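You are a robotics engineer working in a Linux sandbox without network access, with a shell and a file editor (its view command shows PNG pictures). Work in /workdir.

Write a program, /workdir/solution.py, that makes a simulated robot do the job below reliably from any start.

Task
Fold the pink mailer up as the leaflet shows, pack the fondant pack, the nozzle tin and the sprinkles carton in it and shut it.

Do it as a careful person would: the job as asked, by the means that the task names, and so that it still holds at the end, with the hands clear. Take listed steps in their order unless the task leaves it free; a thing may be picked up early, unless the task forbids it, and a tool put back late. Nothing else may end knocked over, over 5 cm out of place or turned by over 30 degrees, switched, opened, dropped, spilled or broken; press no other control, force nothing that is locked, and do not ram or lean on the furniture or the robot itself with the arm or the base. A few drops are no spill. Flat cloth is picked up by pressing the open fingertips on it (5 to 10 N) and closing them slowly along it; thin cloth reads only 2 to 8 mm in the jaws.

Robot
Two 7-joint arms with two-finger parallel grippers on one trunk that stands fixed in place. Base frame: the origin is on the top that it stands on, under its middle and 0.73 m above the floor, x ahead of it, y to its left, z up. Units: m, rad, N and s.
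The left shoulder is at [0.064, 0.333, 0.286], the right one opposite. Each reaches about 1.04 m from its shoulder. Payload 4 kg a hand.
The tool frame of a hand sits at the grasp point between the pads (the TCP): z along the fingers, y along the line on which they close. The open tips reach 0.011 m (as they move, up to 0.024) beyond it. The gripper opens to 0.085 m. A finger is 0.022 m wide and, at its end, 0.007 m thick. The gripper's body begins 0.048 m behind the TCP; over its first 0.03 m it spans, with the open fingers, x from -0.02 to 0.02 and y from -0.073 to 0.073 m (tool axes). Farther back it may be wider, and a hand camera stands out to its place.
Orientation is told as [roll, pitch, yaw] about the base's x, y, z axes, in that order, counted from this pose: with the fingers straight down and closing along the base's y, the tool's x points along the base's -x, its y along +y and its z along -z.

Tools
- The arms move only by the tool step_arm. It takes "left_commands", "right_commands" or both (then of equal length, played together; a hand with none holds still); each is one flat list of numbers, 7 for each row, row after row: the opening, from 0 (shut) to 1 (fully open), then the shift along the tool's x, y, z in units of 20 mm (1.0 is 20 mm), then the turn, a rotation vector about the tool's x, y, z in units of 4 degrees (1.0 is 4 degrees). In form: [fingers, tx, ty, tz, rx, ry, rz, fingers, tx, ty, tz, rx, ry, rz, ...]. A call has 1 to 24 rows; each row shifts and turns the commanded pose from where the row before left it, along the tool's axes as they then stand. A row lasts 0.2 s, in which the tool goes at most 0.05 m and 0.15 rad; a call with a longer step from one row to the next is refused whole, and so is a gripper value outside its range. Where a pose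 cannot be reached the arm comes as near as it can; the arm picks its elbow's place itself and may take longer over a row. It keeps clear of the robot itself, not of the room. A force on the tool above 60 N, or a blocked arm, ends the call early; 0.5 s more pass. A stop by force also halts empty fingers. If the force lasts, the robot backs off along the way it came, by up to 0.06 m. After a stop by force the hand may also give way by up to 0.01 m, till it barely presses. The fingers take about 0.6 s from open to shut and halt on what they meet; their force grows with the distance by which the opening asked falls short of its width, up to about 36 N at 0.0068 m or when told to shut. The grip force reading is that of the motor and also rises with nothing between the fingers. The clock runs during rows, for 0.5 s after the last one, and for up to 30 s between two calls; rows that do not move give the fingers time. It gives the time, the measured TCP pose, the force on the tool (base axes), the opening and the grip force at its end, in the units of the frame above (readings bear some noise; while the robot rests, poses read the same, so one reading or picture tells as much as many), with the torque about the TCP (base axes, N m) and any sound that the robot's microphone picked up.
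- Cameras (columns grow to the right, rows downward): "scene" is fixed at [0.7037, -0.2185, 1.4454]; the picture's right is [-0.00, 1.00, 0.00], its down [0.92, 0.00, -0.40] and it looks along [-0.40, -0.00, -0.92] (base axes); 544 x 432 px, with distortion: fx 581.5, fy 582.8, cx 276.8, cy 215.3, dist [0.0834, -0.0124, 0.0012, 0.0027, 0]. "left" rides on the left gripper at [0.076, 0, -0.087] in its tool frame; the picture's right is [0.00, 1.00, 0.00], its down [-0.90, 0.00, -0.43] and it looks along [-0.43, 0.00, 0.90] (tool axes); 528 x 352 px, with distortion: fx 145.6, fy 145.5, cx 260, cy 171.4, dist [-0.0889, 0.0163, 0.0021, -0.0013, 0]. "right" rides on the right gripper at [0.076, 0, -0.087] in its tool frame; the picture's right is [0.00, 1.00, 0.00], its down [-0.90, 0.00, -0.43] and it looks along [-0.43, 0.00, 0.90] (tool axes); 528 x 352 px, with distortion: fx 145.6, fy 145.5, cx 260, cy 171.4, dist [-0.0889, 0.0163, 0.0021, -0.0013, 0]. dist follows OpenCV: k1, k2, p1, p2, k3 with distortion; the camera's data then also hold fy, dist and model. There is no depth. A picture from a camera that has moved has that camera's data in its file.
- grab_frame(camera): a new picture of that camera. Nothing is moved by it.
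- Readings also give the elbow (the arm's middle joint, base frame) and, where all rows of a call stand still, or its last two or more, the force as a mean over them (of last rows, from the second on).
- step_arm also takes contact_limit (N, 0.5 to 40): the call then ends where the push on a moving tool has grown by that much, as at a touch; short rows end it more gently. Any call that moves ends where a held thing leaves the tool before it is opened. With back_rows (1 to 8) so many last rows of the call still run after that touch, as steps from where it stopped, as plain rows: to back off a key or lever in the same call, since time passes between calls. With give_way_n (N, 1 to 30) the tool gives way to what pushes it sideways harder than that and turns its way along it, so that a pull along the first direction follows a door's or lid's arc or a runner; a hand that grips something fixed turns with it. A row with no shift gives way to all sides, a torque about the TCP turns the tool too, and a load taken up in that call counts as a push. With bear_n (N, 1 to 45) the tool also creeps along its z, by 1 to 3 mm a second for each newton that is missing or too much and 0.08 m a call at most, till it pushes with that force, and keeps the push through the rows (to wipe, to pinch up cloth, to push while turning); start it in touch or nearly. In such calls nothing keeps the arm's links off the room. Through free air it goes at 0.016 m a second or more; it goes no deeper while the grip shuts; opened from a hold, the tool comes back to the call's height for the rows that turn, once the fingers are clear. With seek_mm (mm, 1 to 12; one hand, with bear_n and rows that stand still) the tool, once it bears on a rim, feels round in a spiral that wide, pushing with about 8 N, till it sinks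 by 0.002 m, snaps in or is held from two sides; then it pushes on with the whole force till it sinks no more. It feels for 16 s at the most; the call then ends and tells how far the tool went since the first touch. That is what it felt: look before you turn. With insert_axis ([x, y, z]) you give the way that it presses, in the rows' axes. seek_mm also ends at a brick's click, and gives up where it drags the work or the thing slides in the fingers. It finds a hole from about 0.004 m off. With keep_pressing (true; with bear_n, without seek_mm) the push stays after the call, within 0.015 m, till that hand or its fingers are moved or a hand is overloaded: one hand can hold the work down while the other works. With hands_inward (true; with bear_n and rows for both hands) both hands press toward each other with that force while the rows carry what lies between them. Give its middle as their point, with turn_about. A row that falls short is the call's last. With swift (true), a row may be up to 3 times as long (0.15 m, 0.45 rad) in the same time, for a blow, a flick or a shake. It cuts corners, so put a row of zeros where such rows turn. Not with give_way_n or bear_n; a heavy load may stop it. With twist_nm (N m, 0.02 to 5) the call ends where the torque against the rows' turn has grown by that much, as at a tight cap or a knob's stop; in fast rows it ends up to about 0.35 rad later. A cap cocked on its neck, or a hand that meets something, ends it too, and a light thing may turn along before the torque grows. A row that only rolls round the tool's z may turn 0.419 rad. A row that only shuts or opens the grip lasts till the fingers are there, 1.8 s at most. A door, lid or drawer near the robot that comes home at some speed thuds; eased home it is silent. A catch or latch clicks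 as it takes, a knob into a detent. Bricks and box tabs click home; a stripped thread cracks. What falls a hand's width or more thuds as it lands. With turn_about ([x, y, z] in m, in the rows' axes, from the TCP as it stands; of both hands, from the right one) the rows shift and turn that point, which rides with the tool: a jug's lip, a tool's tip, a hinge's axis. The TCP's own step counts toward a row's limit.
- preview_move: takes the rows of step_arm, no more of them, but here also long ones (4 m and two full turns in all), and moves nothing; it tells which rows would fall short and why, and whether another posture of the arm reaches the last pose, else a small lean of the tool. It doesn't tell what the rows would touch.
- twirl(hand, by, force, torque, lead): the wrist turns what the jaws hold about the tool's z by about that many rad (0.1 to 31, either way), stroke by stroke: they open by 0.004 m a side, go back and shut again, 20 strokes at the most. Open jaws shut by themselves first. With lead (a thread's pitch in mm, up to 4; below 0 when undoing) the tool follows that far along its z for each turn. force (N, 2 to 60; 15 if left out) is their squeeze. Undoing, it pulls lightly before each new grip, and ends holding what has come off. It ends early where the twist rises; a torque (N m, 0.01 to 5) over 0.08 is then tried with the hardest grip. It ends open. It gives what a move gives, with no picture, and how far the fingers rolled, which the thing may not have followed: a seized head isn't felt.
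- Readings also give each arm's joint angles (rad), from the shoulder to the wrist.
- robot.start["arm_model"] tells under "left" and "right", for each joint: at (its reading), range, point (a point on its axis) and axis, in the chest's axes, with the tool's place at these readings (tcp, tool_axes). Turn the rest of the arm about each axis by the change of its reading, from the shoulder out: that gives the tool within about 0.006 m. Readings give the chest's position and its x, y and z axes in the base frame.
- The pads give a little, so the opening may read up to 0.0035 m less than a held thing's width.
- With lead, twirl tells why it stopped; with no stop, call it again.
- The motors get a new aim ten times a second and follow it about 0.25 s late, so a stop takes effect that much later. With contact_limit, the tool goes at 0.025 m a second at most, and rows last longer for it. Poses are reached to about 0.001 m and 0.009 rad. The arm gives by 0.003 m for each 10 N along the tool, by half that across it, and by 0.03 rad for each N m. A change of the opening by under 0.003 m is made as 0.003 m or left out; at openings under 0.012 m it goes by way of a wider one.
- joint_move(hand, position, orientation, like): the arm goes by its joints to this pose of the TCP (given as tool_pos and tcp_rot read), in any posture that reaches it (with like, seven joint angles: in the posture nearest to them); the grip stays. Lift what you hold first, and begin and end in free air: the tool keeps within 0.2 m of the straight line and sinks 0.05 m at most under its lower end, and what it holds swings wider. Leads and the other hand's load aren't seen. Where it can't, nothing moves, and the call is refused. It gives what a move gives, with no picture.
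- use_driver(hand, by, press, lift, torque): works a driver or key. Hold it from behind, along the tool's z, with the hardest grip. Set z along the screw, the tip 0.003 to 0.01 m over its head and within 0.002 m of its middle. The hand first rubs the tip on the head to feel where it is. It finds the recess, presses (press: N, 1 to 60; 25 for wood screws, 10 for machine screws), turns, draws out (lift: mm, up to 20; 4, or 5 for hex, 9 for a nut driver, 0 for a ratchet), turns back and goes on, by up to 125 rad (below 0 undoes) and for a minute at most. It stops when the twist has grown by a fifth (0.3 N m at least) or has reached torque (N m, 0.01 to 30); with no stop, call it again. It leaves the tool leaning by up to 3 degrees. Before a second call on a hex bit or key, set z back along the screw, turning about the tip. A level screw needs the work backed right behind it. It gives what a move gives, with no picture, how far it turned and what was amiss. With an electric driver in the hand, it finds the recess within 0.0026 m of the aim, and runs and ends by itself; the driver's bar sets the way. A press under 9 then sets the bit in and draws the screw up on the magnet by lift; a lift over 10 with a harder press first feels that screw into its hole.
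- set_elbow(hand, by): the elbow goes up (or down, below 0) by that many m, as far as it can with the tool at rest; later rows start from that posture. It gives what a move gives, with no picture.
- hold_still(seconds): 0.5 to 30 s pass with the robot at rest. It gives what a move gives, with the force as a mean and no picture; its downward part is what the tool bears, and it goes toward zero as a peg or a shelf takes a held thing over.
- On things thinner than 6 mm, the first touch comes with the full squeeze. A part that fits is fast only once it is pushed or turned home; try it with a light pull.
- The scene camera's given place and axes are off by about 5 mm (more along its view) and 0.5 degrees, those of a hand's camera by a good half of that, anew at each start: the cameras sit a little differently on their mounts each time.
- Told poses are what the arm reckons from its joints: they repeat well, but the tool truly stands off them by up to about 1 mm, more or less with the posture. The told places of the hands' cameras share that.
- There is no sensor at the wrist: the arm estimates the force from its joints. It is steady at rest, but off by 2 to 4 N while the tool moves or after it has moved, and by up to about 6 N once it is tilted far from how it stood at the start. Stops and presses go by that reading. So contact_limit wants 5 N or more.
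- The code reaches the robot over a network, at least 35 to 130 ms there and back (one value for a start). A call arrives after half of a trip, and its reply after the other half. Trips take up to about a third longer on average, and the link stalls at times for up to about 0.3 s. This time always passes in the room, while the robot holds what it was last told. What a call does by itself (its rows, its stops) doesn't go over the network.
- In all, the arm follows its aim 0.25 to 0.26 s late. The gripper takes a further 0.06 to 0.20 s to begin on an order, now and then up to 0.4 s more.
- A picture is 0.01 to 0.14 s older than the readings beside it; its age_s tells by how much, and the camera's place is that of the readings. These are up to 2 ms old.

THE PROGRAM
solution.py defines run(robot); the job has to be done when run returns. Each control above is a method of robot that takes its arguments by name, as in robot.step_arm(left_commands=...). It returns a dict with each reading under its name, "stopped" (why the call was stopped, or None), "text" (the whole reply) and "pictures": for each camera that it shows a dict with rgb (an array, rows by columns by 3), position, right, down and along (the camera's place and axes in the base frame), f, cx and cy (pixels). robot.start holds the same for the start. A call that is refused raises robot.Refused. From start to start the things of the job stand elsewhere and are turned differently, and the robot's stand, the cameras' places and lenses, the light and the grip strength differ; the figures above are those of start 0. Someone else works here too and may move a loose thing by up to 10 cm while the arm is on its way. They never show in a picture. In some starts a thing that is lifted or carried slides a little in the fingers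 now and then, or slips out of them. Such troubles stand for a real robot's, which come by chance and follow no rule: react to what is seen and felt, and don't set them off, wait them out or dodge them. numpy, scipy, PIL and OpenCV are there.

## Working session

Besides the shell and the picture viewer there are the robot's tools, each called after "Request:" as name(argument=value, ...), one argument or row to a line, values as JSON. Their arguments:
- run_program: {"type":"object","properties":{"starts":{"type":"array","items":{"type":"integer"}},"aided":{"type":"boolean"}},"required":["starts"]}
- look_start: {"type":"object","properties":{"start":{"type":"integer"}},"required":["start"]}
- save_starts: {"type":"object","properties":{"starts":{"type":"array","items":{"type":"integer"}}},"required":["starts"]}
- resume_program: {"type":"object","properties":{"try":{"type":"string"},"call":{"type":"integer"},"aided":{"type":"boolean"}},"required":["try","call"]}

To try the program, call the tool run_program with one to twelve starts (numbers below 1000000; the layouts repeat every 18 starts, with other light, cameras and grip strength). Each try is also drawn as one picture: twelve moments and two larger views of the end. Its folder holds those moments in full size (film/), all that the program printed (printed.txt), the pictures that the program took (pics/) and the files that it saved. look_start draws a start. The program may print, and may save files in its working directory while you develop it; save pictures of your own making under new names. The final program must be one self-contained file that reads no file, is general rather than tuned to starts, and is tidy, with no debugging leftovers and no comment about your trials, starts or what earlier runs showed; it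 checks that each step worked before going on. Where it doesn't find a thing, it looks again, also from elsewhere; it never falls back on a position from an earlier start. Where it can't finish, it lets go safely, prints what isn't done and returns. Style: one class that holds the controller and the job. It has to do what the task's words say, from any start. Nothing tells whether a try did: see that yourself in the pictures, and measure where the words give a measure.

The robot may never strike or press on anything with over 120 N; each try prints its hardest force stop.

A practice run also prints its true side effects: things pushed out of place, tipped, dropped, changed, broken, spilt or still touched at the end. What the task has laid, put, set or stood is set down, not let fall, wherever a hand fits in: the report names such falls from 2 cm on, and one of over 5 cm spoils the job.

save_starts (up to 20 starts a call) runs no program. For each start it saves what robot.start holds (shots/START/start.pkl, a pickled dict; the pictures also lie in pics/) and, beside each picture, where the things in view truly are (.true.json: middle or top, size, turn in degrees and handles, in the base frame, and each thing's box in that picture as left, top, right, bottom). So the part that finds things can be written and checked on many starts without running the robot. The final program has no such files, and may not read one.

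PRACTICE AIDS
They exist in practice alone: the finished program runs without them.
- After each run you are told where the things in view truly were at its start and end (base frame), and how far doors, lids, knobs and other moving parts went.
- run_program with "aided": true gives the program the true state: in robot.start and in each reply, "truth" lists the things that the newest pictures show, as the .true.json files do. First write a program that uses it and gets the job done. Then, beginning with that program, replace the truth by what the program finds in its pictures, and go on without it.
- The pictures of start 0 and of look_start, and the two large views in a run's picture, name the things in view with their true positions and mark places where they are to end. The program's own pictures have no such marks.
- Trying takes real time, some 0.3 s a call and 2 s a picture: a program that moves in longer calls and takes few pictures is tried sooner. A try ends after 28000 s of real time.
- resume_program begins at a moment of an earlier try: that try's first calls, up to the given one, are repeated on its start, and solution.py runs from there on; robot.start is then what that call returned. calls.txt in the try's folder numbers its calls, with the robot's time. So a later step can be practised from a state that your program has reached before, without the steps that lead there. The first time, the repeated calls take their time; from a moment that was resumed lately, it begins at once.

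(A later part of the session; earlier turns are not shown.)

```bash
cd /workdir; ls; ls dev
```

```text
dev
geo.py
pics
runs
shots
solution.py
start0
v
cam.py
e1.py
e10.py
e11.py
e12.py
e13.py
e14.py
e15.py
e16.py
e17.py
e18.py
e19.py
e2.py
e20.py
e21.py
e22.py
e23.py
e24.py
e25.py
e26.py
e27.py
e28.py
e29.py
e3.py
e30.py
e31.py
e32.py
e33.py
e34.py
e35.py
e36.py
e4.py
e5.py
e6.py
e7.py
e8.py
e9.py
lib.py
lib0.py
mont.py
rep.py
st.py
t.py
t2.py
x1.py
```

```bash
cd /workdir; cat dev/lib.py; cat dev/st.py
```

```text
import re, time
import numpy as np
from scipy.spatial.transform import Rotation as Rot
np.set_printoptions(precision=3, suppress=True, linewidth=200)
R0 = np.diag([-1., 1., -1.])
HANDS = ('left', 'right')
SIDE = {'left': 1, 'right': -1}
OTHER = {'left': 'right', 'right': 'left'}
rad = np.radians
def unit(v):
    v = np.asarray(v, float); return v / np.linalg.norm(v)
def tf(p=(0, 0, 0), R=np.eye(3)):
    T = np.eye(4); T[:3, :3] = R; T[:3, 3] = p; return T
def turn(axis, deg, about=(0, 0, 0)):
    R = Rot.from_rotvec(unit(axis) * rad(deg)).as_matrix(); a = np.asarray(about, float)
    return tf(a - R @ a, R)
def tip_z(gap): return .024 - .057 + np.sqrt(.057 ** 2 - (gap / 2 - .0057) ** 2)
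def aim(point, cam, lean=(0, 0), gap=0., x=0., y=0.):
    """point in mm; cam = direction of the camera in degrees; lean = degrees toward the frame's x and y; gap, x, y in mm."""
    z = -unit([np.tan(rad(lean[0])), np.tan(rad(lean[1])), 1])
    ey = unit(np.cross(z, [np.cos(rad(cam)), np.sin(rad(cam)), 0]))
    R = np.column_stack([np.cross(ey, z), ey, z])
    return tf(np.array(point) / 1000 - R @ [x / 1000, y / 1000, tip_z(gap / 1000)], R)
class Dev:
    quiet = ()
    def __init__(s, robot):
        s.r = robot; s.clicks = 0; s.last = {}; s.T = {}; s.fresh = set(); s.take(robot.start)
        s.cmd = {h: s.pose(h) for h in HANDS}
        s.gap = {h: min(85., s.last[h + '_opening'] * 1000) for h in HANDS}
        s.B = np.eye(4)
    def take(s, rep):
        s.clicks += rep.get('text', '').lower().count('click')
        s.last.update(rep); tr = rep.get('truth')
        if tr:
            s.fresh = {t['name'] for t in tr}
            for t in tr: s.T[t['name']] = t
        return rep
    def pose(s, h): return tf(s.last[h + '_tool_pos'], Rot.from_euler('xyz', s.last[h + '_tcp_rot']).as_matrix() @ R0)
    def force(s, h): return s.B[:3, :3].T @ s.last[h + '_ft_force']
    def here(s, h): return np.linalg.inv(s.B) @ s.cmd[h]
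    def play(s, v=200, w=37, world=False, **kw):
        """left/right: list of poses or (pose, gap) in the box frame. v mm/s, w deg/s."""
        ways = {h: kw.pop(h) for h in HANDS if h in kw}
        ways = {h: (k if isinstance(k, list) else [k]) for h, k in ways.items()}
        marks = {h: [(s.cmd[h], s.gap[h])] for h in ways}
        for i in range(max(map(len, ways.values()))):
            goal = {}; n = 1
            for h, k in ways.items():
                g = k[i] if i < len(k) else None; A, gap = marks[h][-1]
                if isinstance(g, tuple): g, gap = g
                goal[h] = (A if g is None else g if world else s.B @ g, gap)
                D = np.linalg.inv(A) @ goal[h][0]
                n = max(n, int(np.ceil(max(np.linalg.norm(D[:3, 3]) * 5000 / v, np.degrees(Rot.from_matrix(D[:3, :3]).magnitude()) * 5 / w) - 1e-6)))
            for h in ways:
                A = marks[h][-1][0]; G, gap = goal[h]; rv = Rot.from_matrix(A[:3, :3].T @ G[:3, :3]).as_rotvec()
                marks[h] += [(tf(A[:3, 3] + (G[:3, 3] - A[:3, 3]) * t, A[:3, :3] @ Rot.from_rotvec(rv * t).as_matrix()), gap) for t in np.arange(1, n + 1) / n]
        return s.send({h: m[1:] for h, m in marks.items()}, **kw)
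    def send(s, marks, **kw):
        while marks[next(iter(marks))]:
            rows = {}
            for h, m in marks.items():
                A = s.cmd[h]; rows[h + '_commands'] = []
                for G, gap in m[:24]:
                    D = np.linalg.inv(A) @ G; A = G
                    rows[h + '_commands'] += [float(x) for x in (gap / 85, *(D[:3, 3] / .02), *(Rot.from_matrix(D[:3, :3]).as_rotvec() / rad(4)))]
            rep = s.take(s.r.step_arm(**rows, **kw)); ex = extra(rep)
            if ex: print('   ~', ex)
            if 'out of reach' in rep['text']:
                for h in marks: s.cmd[h] = s.pose(h)
                raise RuntimeError('short')
            if rep['stopped']:
                for h in marks: s.cmd[h] = s.pose(h)
                if 'held thing' not in rep['stopped']: return False
                k = int(re.search(r'row (\d+)', rep['stopped']).group(1)) - 1
                for h in marks: s.gap[h] = marks[h][k][1]
                if not s.play(world=True, **{h: m[k][0] for h, m in marks.items()}): return False
                marks = {h: m[k + 1:] for h, m in marks.items()}; continue
            for h, m in marks.items(): s.cmd[h], s.gap[h] = m[:24][-1]
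            marks = {h: m[24:] for h, m in marks.items()}
        return True
    def swing(s, h, T, n=6):
        """Poses from the hand's place to T (box frame) that roll the wrist the way its last joint allows."""
        def split(A):
            lean = np.cross([0, 0, -1], A[:3, 2]); lean *= np.arccos(np.clip(-A[2, 2], -1, 1)) / max(np.linalg.norm(lean), 1e-9)
            x = Rot.from_rotvec(-lean).apply(A[:3, 0]); wrist = A[:3, 3] - .309 * A[:3, 2]
            return lean, np.arctan2(x[1], x[0]), np.arctan2(wrist[1] - SIDE[h] * .33, wrist[0] - .06)
        A, G = s.cmd[h], s.B @ T; (l0, c0, a0), (l1, c1, a1) = split(A), split(G)
        now = -SIDE[h] * s.last[h + '_joint angles'][6] - (a1 - a0)
        roll = (now + c1 - c0 + np.pi) % (2 * np.pi) - np.pi - now
        return [np.linalg.inv(s.B) @ tf(A[:3, 3] + (G[:3, 3] - A[:3, 3]) * t, Rot.from_rotvec(l0 + (l1 - l0) * t).as_matrix() @ Rot.from_euler('z', c0 + roll * t).as_matrix() @ np.diag([1, -1, -1])) for t in np.arange(1, n + 1) / n]
    def travel(s, **goals): return s.play(w=42, v=240, **{h: s.swing(h, T) for h, T in goals.items()})
    def jump(s, h, T, cam=None):
        p, R = T[:3, 3], T[:3, :3]; k = -SIDE[h]
        wr = p - .309 * R[:, 2]; az = np.arctan2(wr[1] + k * .33, wr[0] - .06)
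        q7 = (np.arctan2(R[1, 0], R[0, 0]) - az + np.pi) % (2 * np.pi) - np.pi
        like = [k * az, .3, 0, 1.7, 0, 1.1, k * q7]
        rep = s.take(s.r.joint_move(hand=h, position=[float(x) for x in p], orientation=[float(x) for x in Rot.from_matrix(R @ R0).as_euler('xyz')], like=[float(x) for x in like]))
        s.cmd[h] = T
        if rep['stopped']: print('STOP', rep['stopped']); s.cmd[h] = s.pose(h)
    def grip(s, **gaps):
        for h, g in gaps.items(): s.gap[h] = g
        rep = s.take(s.r.step_arm(**{h + '_commands': [g / 85, 0, 0, 0, 0, 0, 0] for h, g in gaps.items()}))
        if extra(rep): print('   ~', extra(rep))
    def wait(s, t):
        ex = extra(s.take(s.r.hold_still(seconds=t)))
        if ex: print('   ~', ex)
    def snap(s, cam): return s.take(s.r.grab_frame(camera=cam))['pictures'][cam]
    def shift(s, h, d): return tf(np.array(d) / 1000) @ s.here(h)
    def press(s, h, n):
        for i in range(5):
            f = s.force(h)[2]
            if f > n - 5: break
            s.play(**{h: s.shift(h, (0, 0, -min(3, (n - f) / 5)))})
    def locate(s, cam='scene'):
        if cam: s.snap(cam)
        m = s.T['pink mailer']; a = rad(m['yaw'])
        for n, k, o in (('front wall', -1, 0), ('back wall', 1, 0), ('left outer wall', 1, -1), ('right outer wall', -1, -1)):
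            if 'pink mailer ' + n in s.fresh:
                x = k * np.array(s.T['pink mailer ' + n]['axis']); a = np.arctan2(x[1], x[0]) + o * np.pi / 2; break
        s.B = tf([*m['centre'][:2], 0]) @ turn([0, 0, 1], np.degrees(a))
        print('  box', m['centre'], round(np.degrees(a), 1), 'tilt', m.get('tilt'), 'fresh' if 'pink mailer' in s.fresh else 'OLD')
    def st(s, tag=''):
        o = []
        for h in HANDS:
            e = (np.linalg.inv(s.B) @ s.pose(h))[:3, 3] - s.here(h)[:3, 3]
            o.append(f"{h[0]} err{np.round(e*1000,1)} F{np.round(s.force(h),0)} o{s.last[h+'_opening']*1000:.1f}")
        print(f"{tag} t{s.last['time']:.0f}", *o)
    def ang(s, tag='', *cams):
        A = {}
        for cam in cams or ['scene']:
            s.snap(cam); A.update({''.join(w[0] for w in n[12:].split()) if n[12:] != 'lid' else 'lid': s.T[n]['now'] for n in sorted(s.fresh) if abs(s.T[n].get('now', 0)) > 1.5})
        m = s.T['pink mailer']
        print('  >>', tag, m['centre'], m['yaw'], m.get('tilt'), ' '.join(f'{k}={v:g}' for k, v in A.items() if k not in s.quiet))
def extra(rep):
    return [l for l in rep['text'].split('\n') if not l.startswith(('left_', 'right_', 'chest', 'time', 'left joints', 'right joints', 'stops so far'))]
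def polar(h, r, a, off=0.):
    """(outward distance, height) of a point r along a flap that is folded by a degrees, off mm outside its middle plane."""
    a = rad(a); return h + r * np.cos(a) + off * np.sin(a), 1.5 + r * np.sin(a) - off * np.cos(a)
def hand(d, k): return 'left' if k * d.B[1, 0] > 0 else 'right'
def out(k): return 90 - 90 * k
def up(T, z): return tf((0, 0, z / 1000)) @ T
def holder(k, u, lean=20): return aim((k * u, 62, 3), out(k), (k * lean, 0), gap=68, x=11)
def bear(d, h, T):
    d.play(**{h: up(T, -8)}, v=40); d.press(h, 28)
def flap(length, r, top):
    """(outward distance from the hinge, height) of the pushing edge of a finger that lifts a flat flap and folds it over."""
    lift = [((length - 7) * np.cos(rad(a)), length * np.sin(rad(a)) - a * .1) for a in (0, 4, 8, 14, 20, 26, 32, 38, 44)]
    return lift, [(length * .45, length * .75)] + [polar(0, r, a, 1.5) for a in np.linspace(80, top, 7)]
def front(d, k=1, top=148):
    H, P = hand(d, -k), hand(d, k)
    tip = lambda s, z, lean=0: aim((k * 25, -56.5 - s, z), out(k), (k * lean, 0), y=-7 * k)
    G = holder(-k, 5)
    d.grip(**{H: 68, P: 0})
    d.travel(**{H: up(G, 70), P: tip(65, 70)})
    d.play(**{H: up(G, 5), P: tip(65, 8)}); bear(d, H, G)
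    lift, over = flap(57.5, 45, top)
    d.play(**{P: [tip(65, -2), tip(50.5, -2)]}, v=40); d.st('push')
    d.play(**{P: [tip(*p) for p in lift]}); d.ang('44', P)
    d.play(**{P: [tip(*p, min(20, 7 * i)) for i, p in enumerate(over)]}); d.wait(3); d.st('top'); d.ang('top', P)
    d.play(**{P: [tip(*p, 20) for p in over[:0:-2]] + [tip(25, 80, 20)], H: [None] * 4 + [up(G, 80)]}); d.ang('rest', P)
def wall_pinch(k, u, gap=0): return aim((k * u, -56.5, 26), out(k), (k * 12, 0))
def place(d, k, goal):
    P = hand(d, k); G = wall_pinch(k, 35); d.grip(**{P: 44})
    d.travel(**{P: up(G, 45)}); d.play(**{P: G}); d.grip(**{P: 0}); d.st('pinch')
    d.B = goal; d.play(**{P: G}, v=80, w=20); d.grip(**{P: 40}); d.play(**{P: up(G, 50)})
def ear(d, k, top=152):
    P = hand(d, k)
    def tip(a, z=25, r=36):
        c, s = np.cos(rad(a)), np.sin(rad(a)); h = 11 * abs(s) + 7 * abs(c) + 1.5
        return aim((k * (100 + r * c + h * s), -61 + r * s - h * c, z), out(k))
    d.grip(**{P: 0}); d.travel(**{P: tip(-25, 80)})
    d.play(**{P: [tip(-25)] + [tip(a) for a in np.linspace(0, top, 9)]}); d.wait(3); d.ang('ear top', P)
    d.play(**{P: [tip(120), tip(85), tip(85, 80)]}); d.ang('ear rest', P)
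def back_ear(d, k, top=152):
    P = hand(d, k)
    tip = lambda s, z: aim((k * (100 + s), 78, z), -90, (0, -8), y=7 * k)
    lift, over = flap(50, 38, top)
    d.travel(**{P: tip(58, 80)}); d.play(**{P: tip(58, 8)})
    d.play(**{P: [tip(58, -1), tip(43, -1)]}, v=40); d.st('push')
    d.play(**{P: [tip(*p) for p in lift]}); d.ang('44', P)
    d.play(**{P: [tip(*p) for p in over]}); d.wait(3); d.ang('back ear top', P)
    d.play(**{P: [tip(*p) for p in over[:0:-2]] + [tip(20, 80)]}); d.ang('rest', P)
def ears(d, k):
    H = hand(d, -k); G = holder(-k, 45, 8)
    d.grip(**{H: 68}); d.travel(**{H: up(G, 70), hand(d, k): aim((k * 150, -80, 80), out(k))}); d.play(**{H: up(G, 5)}); bear(d, H, G)
    ear(d, k); back_ear(d, k); inner(d, k)
    d.play(**{H: up(G, 70)})
def raise_back(d, k, top=88):
    def grasp(k, a0, a):
        c, s = np.cos(rad(a0)), np.sin(rad(a0))
        return turn([1, 0, 0], a - a0, (0, .0565, .0015)) @ aim((k * 100, 56.5 + 27 * c - 26 * s, 1.5 + 27 * s + 26 * c - 7), -90, (0, -3))
    back = lambda T, z: T @ tf((0, 0, -z / 1000))
    A = np.linspace(0, top, 4); P, Q = hand(d, k), hand(d, -k)
    d.grip(**{P: 34, Q: 34}); d.travel(**{P: up(grasp(k, 0, 0), 60), Q: up(grasp(-k, A[1], A[1]), 60)})
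    for i in range(3):
        G = grasp(k, A[i], A[i]); d.play(**{P: [up(G, 50), G]}); d.grip(**{P: 0})
        if i: d.grip(**{Q: 34}); d.play(**{Q: back(d.here(Q), 60)})
        d.play(**{P: [up(grasp(k, A[i], a), -1) for a in np.linspace(A[i], A[i + 1], 5)[1:]]}, w=25); d.st('stroke'); d.ang('stroke', Q)
        k, P, Q = -k, Q, P
def inner(d, k):
    P = hand(d, k)
    tip = lambda u, z: aim((k * u, 5, z), -90, (-k * np.interp(u, (165, 200), (0, 6)), 0), y=k * 7)
    lift, over = flap(57, 45, 90)
    d.travel(**{P: tip(232, 80)}); d.play(**{P: tip(232, 8)})
    d.play(**{P: [tip(232, -1), tip(215, -1)]}, v=40); d.st('push')
    d.play(**{P: [tip(165 + s, z) for s, z in lift]}); d.ang('44', P)
    d.play(**{P: [tip(*p) for p in ((189, 46), (170, 46), (150, 40), (134, 28), (128, 14), (128, 6))]}, v=120); d.wait(3); d.st('inner'); d.ang('inner top', P)
    d.play(**{P: [tip(134, 30), tip(165, 80)]}); d.ang('inner rest', P)
def ready(d):
    B = d.B; d.B = np.eye(4)
    d.travel(left=aim((370, 170, 180), 90), right=aim((370, -170, 180), -90)); d.B = B
def drag(d, goal):
    for i in range(4):
        e = np.array(goal) - d.B[:2, 3]
        if np.linalg.norm(e) < .015: return
        h = 'left' if d.B[1, 3] < 0 else 'right'; k = 1 if hand(d, 1) == h else -1
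        G = aim((0, -30 * np.sign(d.B[1, 0]), 3), out(k)); d.grip(**{h: 0})
        d.travel(**{h: up(G, 60)}); d.play(**{h: up(G, 5)}); d.play(**{h: up(G, -5)}, v=40); d.st('press')
        d.play(world=True, v=100, **{h: tf((*(e * 1.15), 0)) @ d.cmd[h]}); d.st('dragged')
        d.play(**{h: d.shift(h, (0, 0, 90))}); d.locate(h); ready(d)
def lift_outer(d, k):
    P = hand(d, k)
    back = lambda u, z: aim((k * u, 8, z), -90, (k * 6, -9), y=k * 7)
    d.grip(**{P: 0}); d.travel(**{P: back(182, 90)}); d.play(**{P: back(182, 10)})
    d.play(**{P: [back(178, 2), back(162, 2)]}, v=50); d.st('push')
    d.play(**{P: [back(103 + 59 * np.cos(rad(a)), 2 + 62 * np.sin(rad(a)) - a * .1) for a in (5, 12, 20, 30, 40, 50)]}, v=120); d.wait(2); d.ang('50', P)
    d.play(**{P: [back(175, 45), back(175, 70)]}); d.ang('rest', P)
def push_outer(d, k):
    P = hand(d, k)
    back = lambda u, z: aim((k * u, 8, z), -90, (k * 8, -9), y=k * 7)
    d.play(**{P: [back(178, 6), back(158, 8), back(142, 20), back(125, 32), back(106, 38)]}, v=120); d.wait(2.5); d.st('outer'); d.ang('outer', P)
    d.play(**{P: [back(155, 36), back(160, 95)]}); d.ang('outer rest', P)
def seat(d, k):
    P = hand(d, k); d.clicks = 0
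    pad = lambda u, z, gap, lean, v=8, fore=-9: (aim((k * u, v, z), -90, (k * lean, fore), gap=gap, y=-k * gap / 2), gap)
    G = lambda z, b=0, u=100: turn([0, 1, 0], -k * b, (k * u / 1000, 0, (z + 42) / 1000)) @ aim((k * u, 30, z), -90, (0, -51))
    where = lambda: print('    tcp', np.round((np.linalg.inv(d.B) @ d.pose(P))[:3, 3] * 1000, 1), 'y', (np.linalg.inv(d.B) @ d.pose(P))[:3, 1])
    d.grip(**{P: 85}); d.play(**{P: [pad(156, 90, 85, 15), pad(156, 34, 85, 15)]})
    d.play(**{P: [pad(130, 42, 85, 15), pad(104.5, 53, 85, 15)]}, v=100); d.st('caught'); d.ang('caught', P)
    d.play(**{P: [pad(104.5, 53, 65, 15), pad(104.5, 53, 45, 15), pad(104.5, 42, 40, 8), pad(104.5, 36, 32, 0)]}, v=60); d.st('down'); d.ang('down', P)
    d.play(**{P: [pad(105, 38, 32, 0, 15, -25), pad(105, 42, 32, 0, 30, -51), pad(105, 42, 24, 0, 30, -51), (G(36, 4), 19), (G(30, 9), 19)]}, v=40); d.st('lean'); where(); d.ang('lean', P)
    z = 30
    for i in range(8):
        f = d.force(P)[2]
        if f > 34: break
        z -= min(7, (40 - f) / 2.2); d.play(**{P: G(z, 9)}, v=40); d.st(f'press {z:.0f}')
    where(); d.ang('pressed', P, OTHER[P])
    for b in range(12, 28, 3):
        z -= np.clip((40 - d.force(P)[2]) / 2.2, -2, 3)
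        d.play(**{P: G(z, b)}, v=30, w=10); d.wait(.5); d.st(f'roll {b}'); where(); d.ang('roll', P, OTHER[P])
        if d.clicks > 1: break
    d.play(**{P: [G(24, 12), G(45, 0), G(80, 0)]}, v=80); d.st('free'); d.ang('free', P, OTHER[P])
HINGE = np.array([0, 59.5, 59.2])
def lid(t): return tf((0, np.interp(t, (-3, 30), (.0595, .0552)), .0593)) @ turn([1, 0, 0], t)
WG = lambda k, a, t: lid(t) @ turn([0, 0, 1], -k * a, (k * .092, 0, 0)) @ aim((k * 124, 0, 66), out(k), (k * 6, 0))
back = lambda T, z: T @ tf((0, 0, -z / 1000))
def wings(d, top=94, tilt=50):
    both = lambda f: {hand(d, k): f(k) for k in (1, -1)}
    d.grip(left=36, right=36); d.travel(**both(lambda k: back(WG(k, 0, -3), 50))); d.play(**both(lambda k: WG(k, 0, -3)))
    d.grip(left=0, right=0); d.st('pinch'); d.ang('pinch', 'left')
    d.play(**both(lambda k: [WG(k, a, -3) for a in np.linspace(0, top, 9)[1:]])); d.st('folded'); d.ang('folded', 'scene', 'left')
    d.play(**both(lambda k: [WG(k, top, t) for t in np.linspace(-3, tilt, 7)[1:]]), w=25); d.st('tilted'); d.ang('tilted', 'left', 'right')
def flapframe(t, b): return lid(t) @ turn([1, 0, 0], b, (0, 0, .1097)) @ tf((0, 0, .1097))
def sideways(k, t, b, r=30, off=0, u=68):
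    return flapframe(t, b) @ tf((k * (u + 24) / 1000, off / 1000, r / 1000), np.array([[0, 0, -k], [0, -k, 0], [-1, 0, 0.]]))
def on_lid(t, off=0, s=75, u=0): return aim((lid(t) @ [u / 1000, (1.5 + off) / 1000, s / 1000, 1])[:3] * 1000, 90, x=-11, gap=70)
def qq(d, h): print('    q', h, np.round(d.last[h + '_joint angles'], 2), d.last.get(h + '_elbow'))
def lower(d, H='right', top=94, tilt=50):
    P = OTHER[H]; k = 1 if hand(d, 1) == H else -1
    on = lambda t, off=0: on_lid(t, off, u=-k * 25)
    d.grip(**{P: 40}); G = back(WG(-k, top, tilt), 70)
    d.play(**{P: [G, tf((-k * .04, 0, .03)) @ G, (aim((-k * 110, -10, 215), out(-k)), 70)]}); d.ang('one off', P)
    d.travel(**{P: up(on(tilt), 80)}); d.play(**{P: on(tilt, 10)}); d.play(**{P: on(tilt)}, v=50); qq(d, P); d.ang('on lid', P)
    d.grip(**{H: 40}); G = back(WG(k, top, tilt), 70)
    d.play(**{H: [G, tf((k * .06, 0, 0)) @ G, (sideways(k, 55, 0, u=145), 50)]}, w=42); qq(d, H); d.ang('beside', H)
    settle(d, H)
def settle(d, H):
    P = OTHER[H]; k = 1 if hand(d, 1) == H else -1
    on = lambda t, off=0: on_lid(t, off, u=-k * 25)
    d.play(**{P: [on(62), on(70), on(78)]}, v=80); d.wait(3); d.st('lower'); d.ang('lower', H)
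    d.play(**{P: [on(t) for t in (68, 58, 50)]}, v=60); d.play(**{P: on(46, 15)}); d.ang('risen', H)
def close(d, H='right', t0=56):
    P = OTHER[H]; k = 1 if hand(d, 1) == H else -1
    S = lambda *a, **kw: sideways(k, *a, **kw)
    stop = lambda off, z: aim((k * 30, 56.5 + off + (59 - z) * np.tan(rad(15)), z), 90, (0, -15), x=-11, gap=70)
    d.play(**{P: [stop(25, 110), stop(14, 44)]}); d.play(**{P: stop(0, 44)}, v=60); d.st('stop'); qq(d, P); d.ang('stop', H)
    d.play(**{H: S(t0, 0)}); d.grip(**{H: 0}); d.st('pinched'); d.ang('pinched', H)
    d.play(**{H: [S(t0, b) for b in np.linspace(0, 90, 8)]}); d.wait(3); d.st('creased'); qq(d, H); d.ang('creased', H)
    d.play(**{H: [S(t0, 70), S(t0, 50)]}); d.grip(**{H: 40}); d.ang('open', H); d.play(**{H: S(t0, 50, u=108)}); d.ang('off', H)
    face = lambda t, b, off=0, u=68: S(t, b, 18, 8.5 + off, u)
    d.play(**{H: [face(t0, 48, 16, 108), (face(t0, 48, 16, 108), 0)] + [face(t0, 48, 16, 108)] * 2 + [face(t0, 48, 16)]}); d.ang('outside', H)
    d.play(**{H: [face(t0, 56), face(t0, 68), face(t0, 82), face(t0, 98), face(t0, 116)]}, v=80); d.st('face'); d.ang('face', H)
    d.play(**{H: [face(60, 116), face(66, 114)]}, v=60); d.st('near'); d.ang('near', H)
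    d.play(**{H: [face(71, 108), face(72, 98)]}, v=60); d.st('in'); qq(d, H); d.ang('in', H)
    d.play(**{H: [face(70, 90, 6), face(70, 90, 6, 150)]}); d.ang('let go', H)
    top = lambda t, off=0: on_lid(t, off, 85)
    d.play(**{P: [stop(14, 44), stop(40, 125), top(62, 15)]}); d.ang('above', H)
    d.play(**{P: [top(70), top(80), top(91)]}, v=80); d.wait(4); d.st('shut'); d.ang('shut', H)
    d.play(**{P: top(84)}, v=15); d.play(**{P: d.shift(P, (0, 0, 100))}); d.wait(3); d.ang('end', P, H); d.wait(10); d.ang('later', P, H, 'scene')
```

```bash
cd /workdir; cat dev/e28.py; echo ------; cat dev/cam.py; echo ------; cat dev/mont.py; echo -----; cat dev/e27.py | head -40; echo ----; cat dev/e36.py; echo; ls shots/8 shots/8/pics; cat shots/8/pics/000_scene.true.json | head -c 5000
```

```text
def run(robot):
    d = Dev(robot); d.gap['right'] = 0; d.gap['left'] = 20
    d.B = tf((.312, -.068, 0)) @ turn([0, 0, 1], 112)
    d.play(left=d.shift('left', (0, 0, 60))); d.grip(right=30, left=44)
    d.play(right=d.here('right') @ tf((0, 0, -.08))); d.ang('released', 'scene', 'right')
    d.locate('right')
    G = wall_pinch(1, 55); d.travel(left=up(G, 55), right=aim((-190, -20, 110), -90)); d.play(left=G); d.grip(left=0); d.st('pinch')
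    d.B = tf((.285, .02, 0)) @ turn([0, 0, 1], 90); d.play(left=G, v=80, w=20); d.ang('placed', 'scene', 'right')
    lift_outer(d, -1); push_outer(d, -1); seat(d, -1)
    d.grip(left=40); d.play(left=up(G, 70)); ready(d); d.ang('done', 'scene', 'left', 'right')
------
import json, numpy as np, cv2
class Cam:
    def __init__(s, d):
        s.p=np.array(d['position'],float); R=np.array([d['right'],d['down'],d['along']],float)
        U,_,V=np.linalg.svd(R); s.R=U@V
        s.K=np.array([[d['f'],0,d['cx']],[0,d.get('fy',d['f']),d['cy']],[0,0,1.]]); s.d=np.array(d.get('dist',[0]*5),float)
    def proj(s,P):
        Q=(np.asarray(P,float)-s.p)@s.R.T; z=Q[...,2]; x=Q[...,0]/z; y=Q[...,1]/z; r=x*x+y*y; k1,k2,p1,p2,k3=s.d
        g=1+r*(k1+r*(k2+r*k3)); u=x*g+2*p1*x*y+p2*(r+2*x*x); v=y*g+p1*(r+2*y*y)+2*p2*x*y
        o=np.stack([s.K[0,0]*u+s.K[0,2],s.K[1,1]*v+s.K[1,2]],-1); o[(z<=0)|(r>(9 if s.K[0,0]<200 else 1))]=-1e4
        return o
    def ray(s,px):
        q=cv2.undistortPointsIter(np.array(px,float).reshape(-1,1,2),s.K,s.d,None,None,(3,50,1e-9)).reshape(-1,2)
        return np.c_[q,np.ones(len(q))]@s.R
    def hit(s,px,axis=2,val=0.):
        r=s.ray(px); return s.p+r*((val-s.p[axis])/r[:,axis])[:,None]
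def load(base): return Cam(json.load(open(base+'.json'))), cv2.imread(base+'.png')
def ortho(cam,im,x0,x1,y0,y1,res,z=0.):
    X,Y=np.meshgrid(np.arange(x1,x0,-res),np.arange(y1,y0,-res),indexing='ij')
    m=cam.proj(np.stack([X,Y,np.full_like(X,z)],-1)).astype(np.float32)
    return cv2.remap(im,m[...,0],m[...,1],cv2.INTER_LINEAR)
------
import sys
from PIL import Image, ImageDraw
# usage: mont.py out cols scale files...
out,cols,sc=sys.argv[1],int(sys.argv[2]),float(sys.argv[3]); fs=sys.argv[4:]
ims=[Image.open(f).convert('RGB') for f in fs]
w=int(max(i.width for i in ims)*sc); h=int(max(i.height for i in ims)*sc)
W=Image.new('RGB',(w*cols,h*((len(ims)+cols-1)//cols)))
for j,i in enumerate(ims):
    i=i.resize((int(i.width*sc),int(i.height*sc)),Image.LANCZOS); ImageDraw.Draw(i).text((3,3),fs[j].split('/')[-1],fill=(255,255,0))
    W.paste(i,((j%cols)*w,(j//cols)*h))
W.save(out)
-----
def run(robot):
    d = Dev(robot); d.locate('left'); d.gap['right'] = 0
    k = 1; P = 'left'; d.gap[P] = 20
    d.B = tf((.313, -.068, 0)) @ turn([0, 0, 1], 112)
    where = lambda: print('    tcp', np.round((np.linalg.inv(d.B) @ d.pose(P))[:3, 3] * 1000, 1), 'y', (np.linalg.inv(d.B) @ d.pose(P))[:3, 1])
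    where()
    for i in range(8):
        d.play(**{P: turn([0, 1, 0], -k * 2, (k * .1, 0, .062)) @ d.here(P)}, v=30, w=10); d.wait(1); d.st(f'roll {i}'); where(); d.ang('roll', P, 'right')
        if d.clicks: break
    for i in range(3):
        if d.force(P)[2] < 46 and not d.clicks:
            d.play(**{P: d.shift(P, (0, 0, -3))}, v=30); d.wait(1); d.st(f'seat {i}'); where(); d.ang('seat', P, 'right')
    d.play(**{P: turn([0, 1, 0], k * 15, (k * .1, 0, .09)) @ d.shift(P, (0, 0, 30))}, v=40); d.st('free'); d.ang('free', P, 'right')
----
def run(robot):
    d = Dev(robot); ready(d)
    def pv(h, Ts, tag):
        A = d.cmd[h]; rows = []
        for G in Ts:
            D = np.linalg.inv(A) @ G; A = G
            rows += [float(x) for x in (.7, *(D[:3, 3] / .02), *(Rot.from_matrix(D[:3, :3]).as_rotvec() / rad(4)))]
        t = time.time(); rep = robot.preview_move(**{h + '_commands': rows}); print(tag, {k: v for k, v in rep.items() if k not in ('truth', 'pictures')}, round(time.time() - t, 2))
    pv('left', d.swing('left', aim((250, 100, 100), 0)), 'free')
    pv('left', d.swing('left', aim((20, 20, 100), 0)), 'post')
    pv('left', d.swing('left', aim((100, 0, 100), 0)) + [aim((100, 0, 15), 0)], 'bracket')
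    pv('left', d.swing('left', aim((150, 300, 100), 0)), 'base')
    pv('right', d.swing('right', aim((157, 322, 100), 0)), 'cross')
    d.travel(left=aim((400, 100, 250), 0), right=aim((300, -120, 200), -20))
    for c in ('left', 'right', 'scene'): d.snap(c)
    d.travel(right=aim((230, -130, 60), -30, (20, -5)))
    d.snap('right')

shots/8:
pics
start.pkl

shots/8/pics:
000_left.json
000_left.png
000_left.true.json
000_right.json
000_right.png
000_right.true.json
000_scene.json
000_scene.png
000_scene.true.json
{"time_s": 0.0, "things": [{"name": "pink mailer", "centre": [0.166, -0.06, 0.002], "size": [0.206, 0.113, 0.003], "yaw": 81.0, "tilt": 0, "foot_top_z": [0.0, 0.003], "box": [227, 215, 339, 294]}, {"name": "fondant pack", "centre": [0.187, -0.383, 0.012], "size": [0.075, 0.042, 0.024], "yaw": 0.0, "tilt": 0, "foot_top_z": [0.0, 0.024], "box": [112, 222, 142, 261]}, {"name": "pink mailer inside", "top": [0.162, -0.059, 0.003], "size": [0.162, 0.086], "yaw": 81.0}, {"name": "nozzle tin", "centre": [0.157, 0.322, 0.011], "size": [0.07, 0.04, 0.022], "yaw": 93.0, "tilt": 0, "foot_top_z": [0.0, 0.022], "box": [453, 262, 492, 286]}, {"name": "sprinkles carton", "centre": [0.091, 0.226, 0.013], "size": [0.072, 0.038, 0.025], "yaw": 119.0, "tilt": 0, "foot_top_z": [0.0, 0.025], "box": [404, 220, 447, 252]}, {"name": "pink mailer right front ear", "centre": [0.269, 0.049, 0.002], "handles": [[0.269, 0.069, 0.002]], "moves": "turns", "axis": [0.99, -0.16, 0.0], "pivot": [0.267, 0.025, 0.002], "now": -0.0, "shut_open": [90.0, 0.0], "box": [314, 295, 346, 324]}, {"name": "pink mailer left front ear", "centre": [0.228, -0.197, 0.002], "handles": [[0.221, -0.215, 0.002]], "moves": "turns", "axis": [-0.99, 0.16, 0.0], "pivot": [0.235, -0.173, 0.002], "now": -0.0, "shut_open":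 [90.0, 0.0], "box": [198, 259, 228, 290]}, {"name": "pink mailer right inner wall", "centre": [0.198, 0.134, 0.002], "handles": [[0.202, 0.155, 0.002]], "moves": "turns", "axis": [0.99, -0.16, 0.0], "pivot": [0.193, 0.106, 0.002], "now": 0.0, "shut_open": [90.0, 0.0], "box": [355, 253, 395, 310]}, {"name": "pink mailer right wall top", "centre": [0.193, 0.103, 0.002], "moves": "turns", "axis": [0.99, -0.16, 0.0], "pivot": [0.192, 0.099, 0.002], "now": 0.0, "shut_open": [90.0, 0.0], "box": [352, 252, 369, 303]}, {"name": "pink mailer front wall", "centre": [0.25, -0.074, 0.002], "moves": "turns", "axis": [-0.16, -0.99, 0.0], "pivot": [0.222, -0.069, 0.002], "now": 0.0, "shut_open": [90.0, 0.0], "box": [219, 264, 322, 321]}, {"name": "pink mailer right outer wall", "centre": [0.188, 0.071, 0.002], "moves": "turns", "axis": [0.99, -0.16, 0.0], "pivot": [0.183, 0.042, 0.002], "now": -0.0, "shut_open": [90.0, 0.0], "box": [323, 243, 366, 303]}, {"name": "pink mailer left outer wall", "centre": [0.144, -0.191, 0.002], "moves": "turns", "axis": [-0.99, 0.16, 0.0], "pivot": [0.149, -0.162, 0.002], "now": -0.0, "shut_open": [90.0, 0.0], "box": [200, 206, 244, 264]}, {"name": "pink mailer left wall top", "centre": [0.139, -0.222, 0.002], "moves": "turns", "axis": [-0.99, 0.16, 0.0], "pivot": [0.139, -0.219, 0.002], "now": 0.0, "shut_open": [90.0, 0.0], "box": [198, 206, 218, 255]}, {"name": "pink mailer left inner wall", "centre": [0.134, -0.254, 0.002], "handles": [[0.13, -0.274, 0.002]], "moves": "turns", "axis": [-0.99, 0.16, 0.0], "pivot": [0.138, -0.226, 0.002], "now": 0.0, "shut_open": [90.0, 0.0], "box": [173, 201, 215, 254]}, {"name": "pink mailer right back ear", "centre": [0.103, 0.077, 0.002], "handles": [[0.11, 0.096, 0.002]], "moves": "turns", "axis": [0.99, -0.16, 0.0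], "pivot": [0.097, 0.053, 0.002], "now": 0.0, "shut_open": [90.0, 0.0], "box": [337, 218, 366, 248]}]}
```

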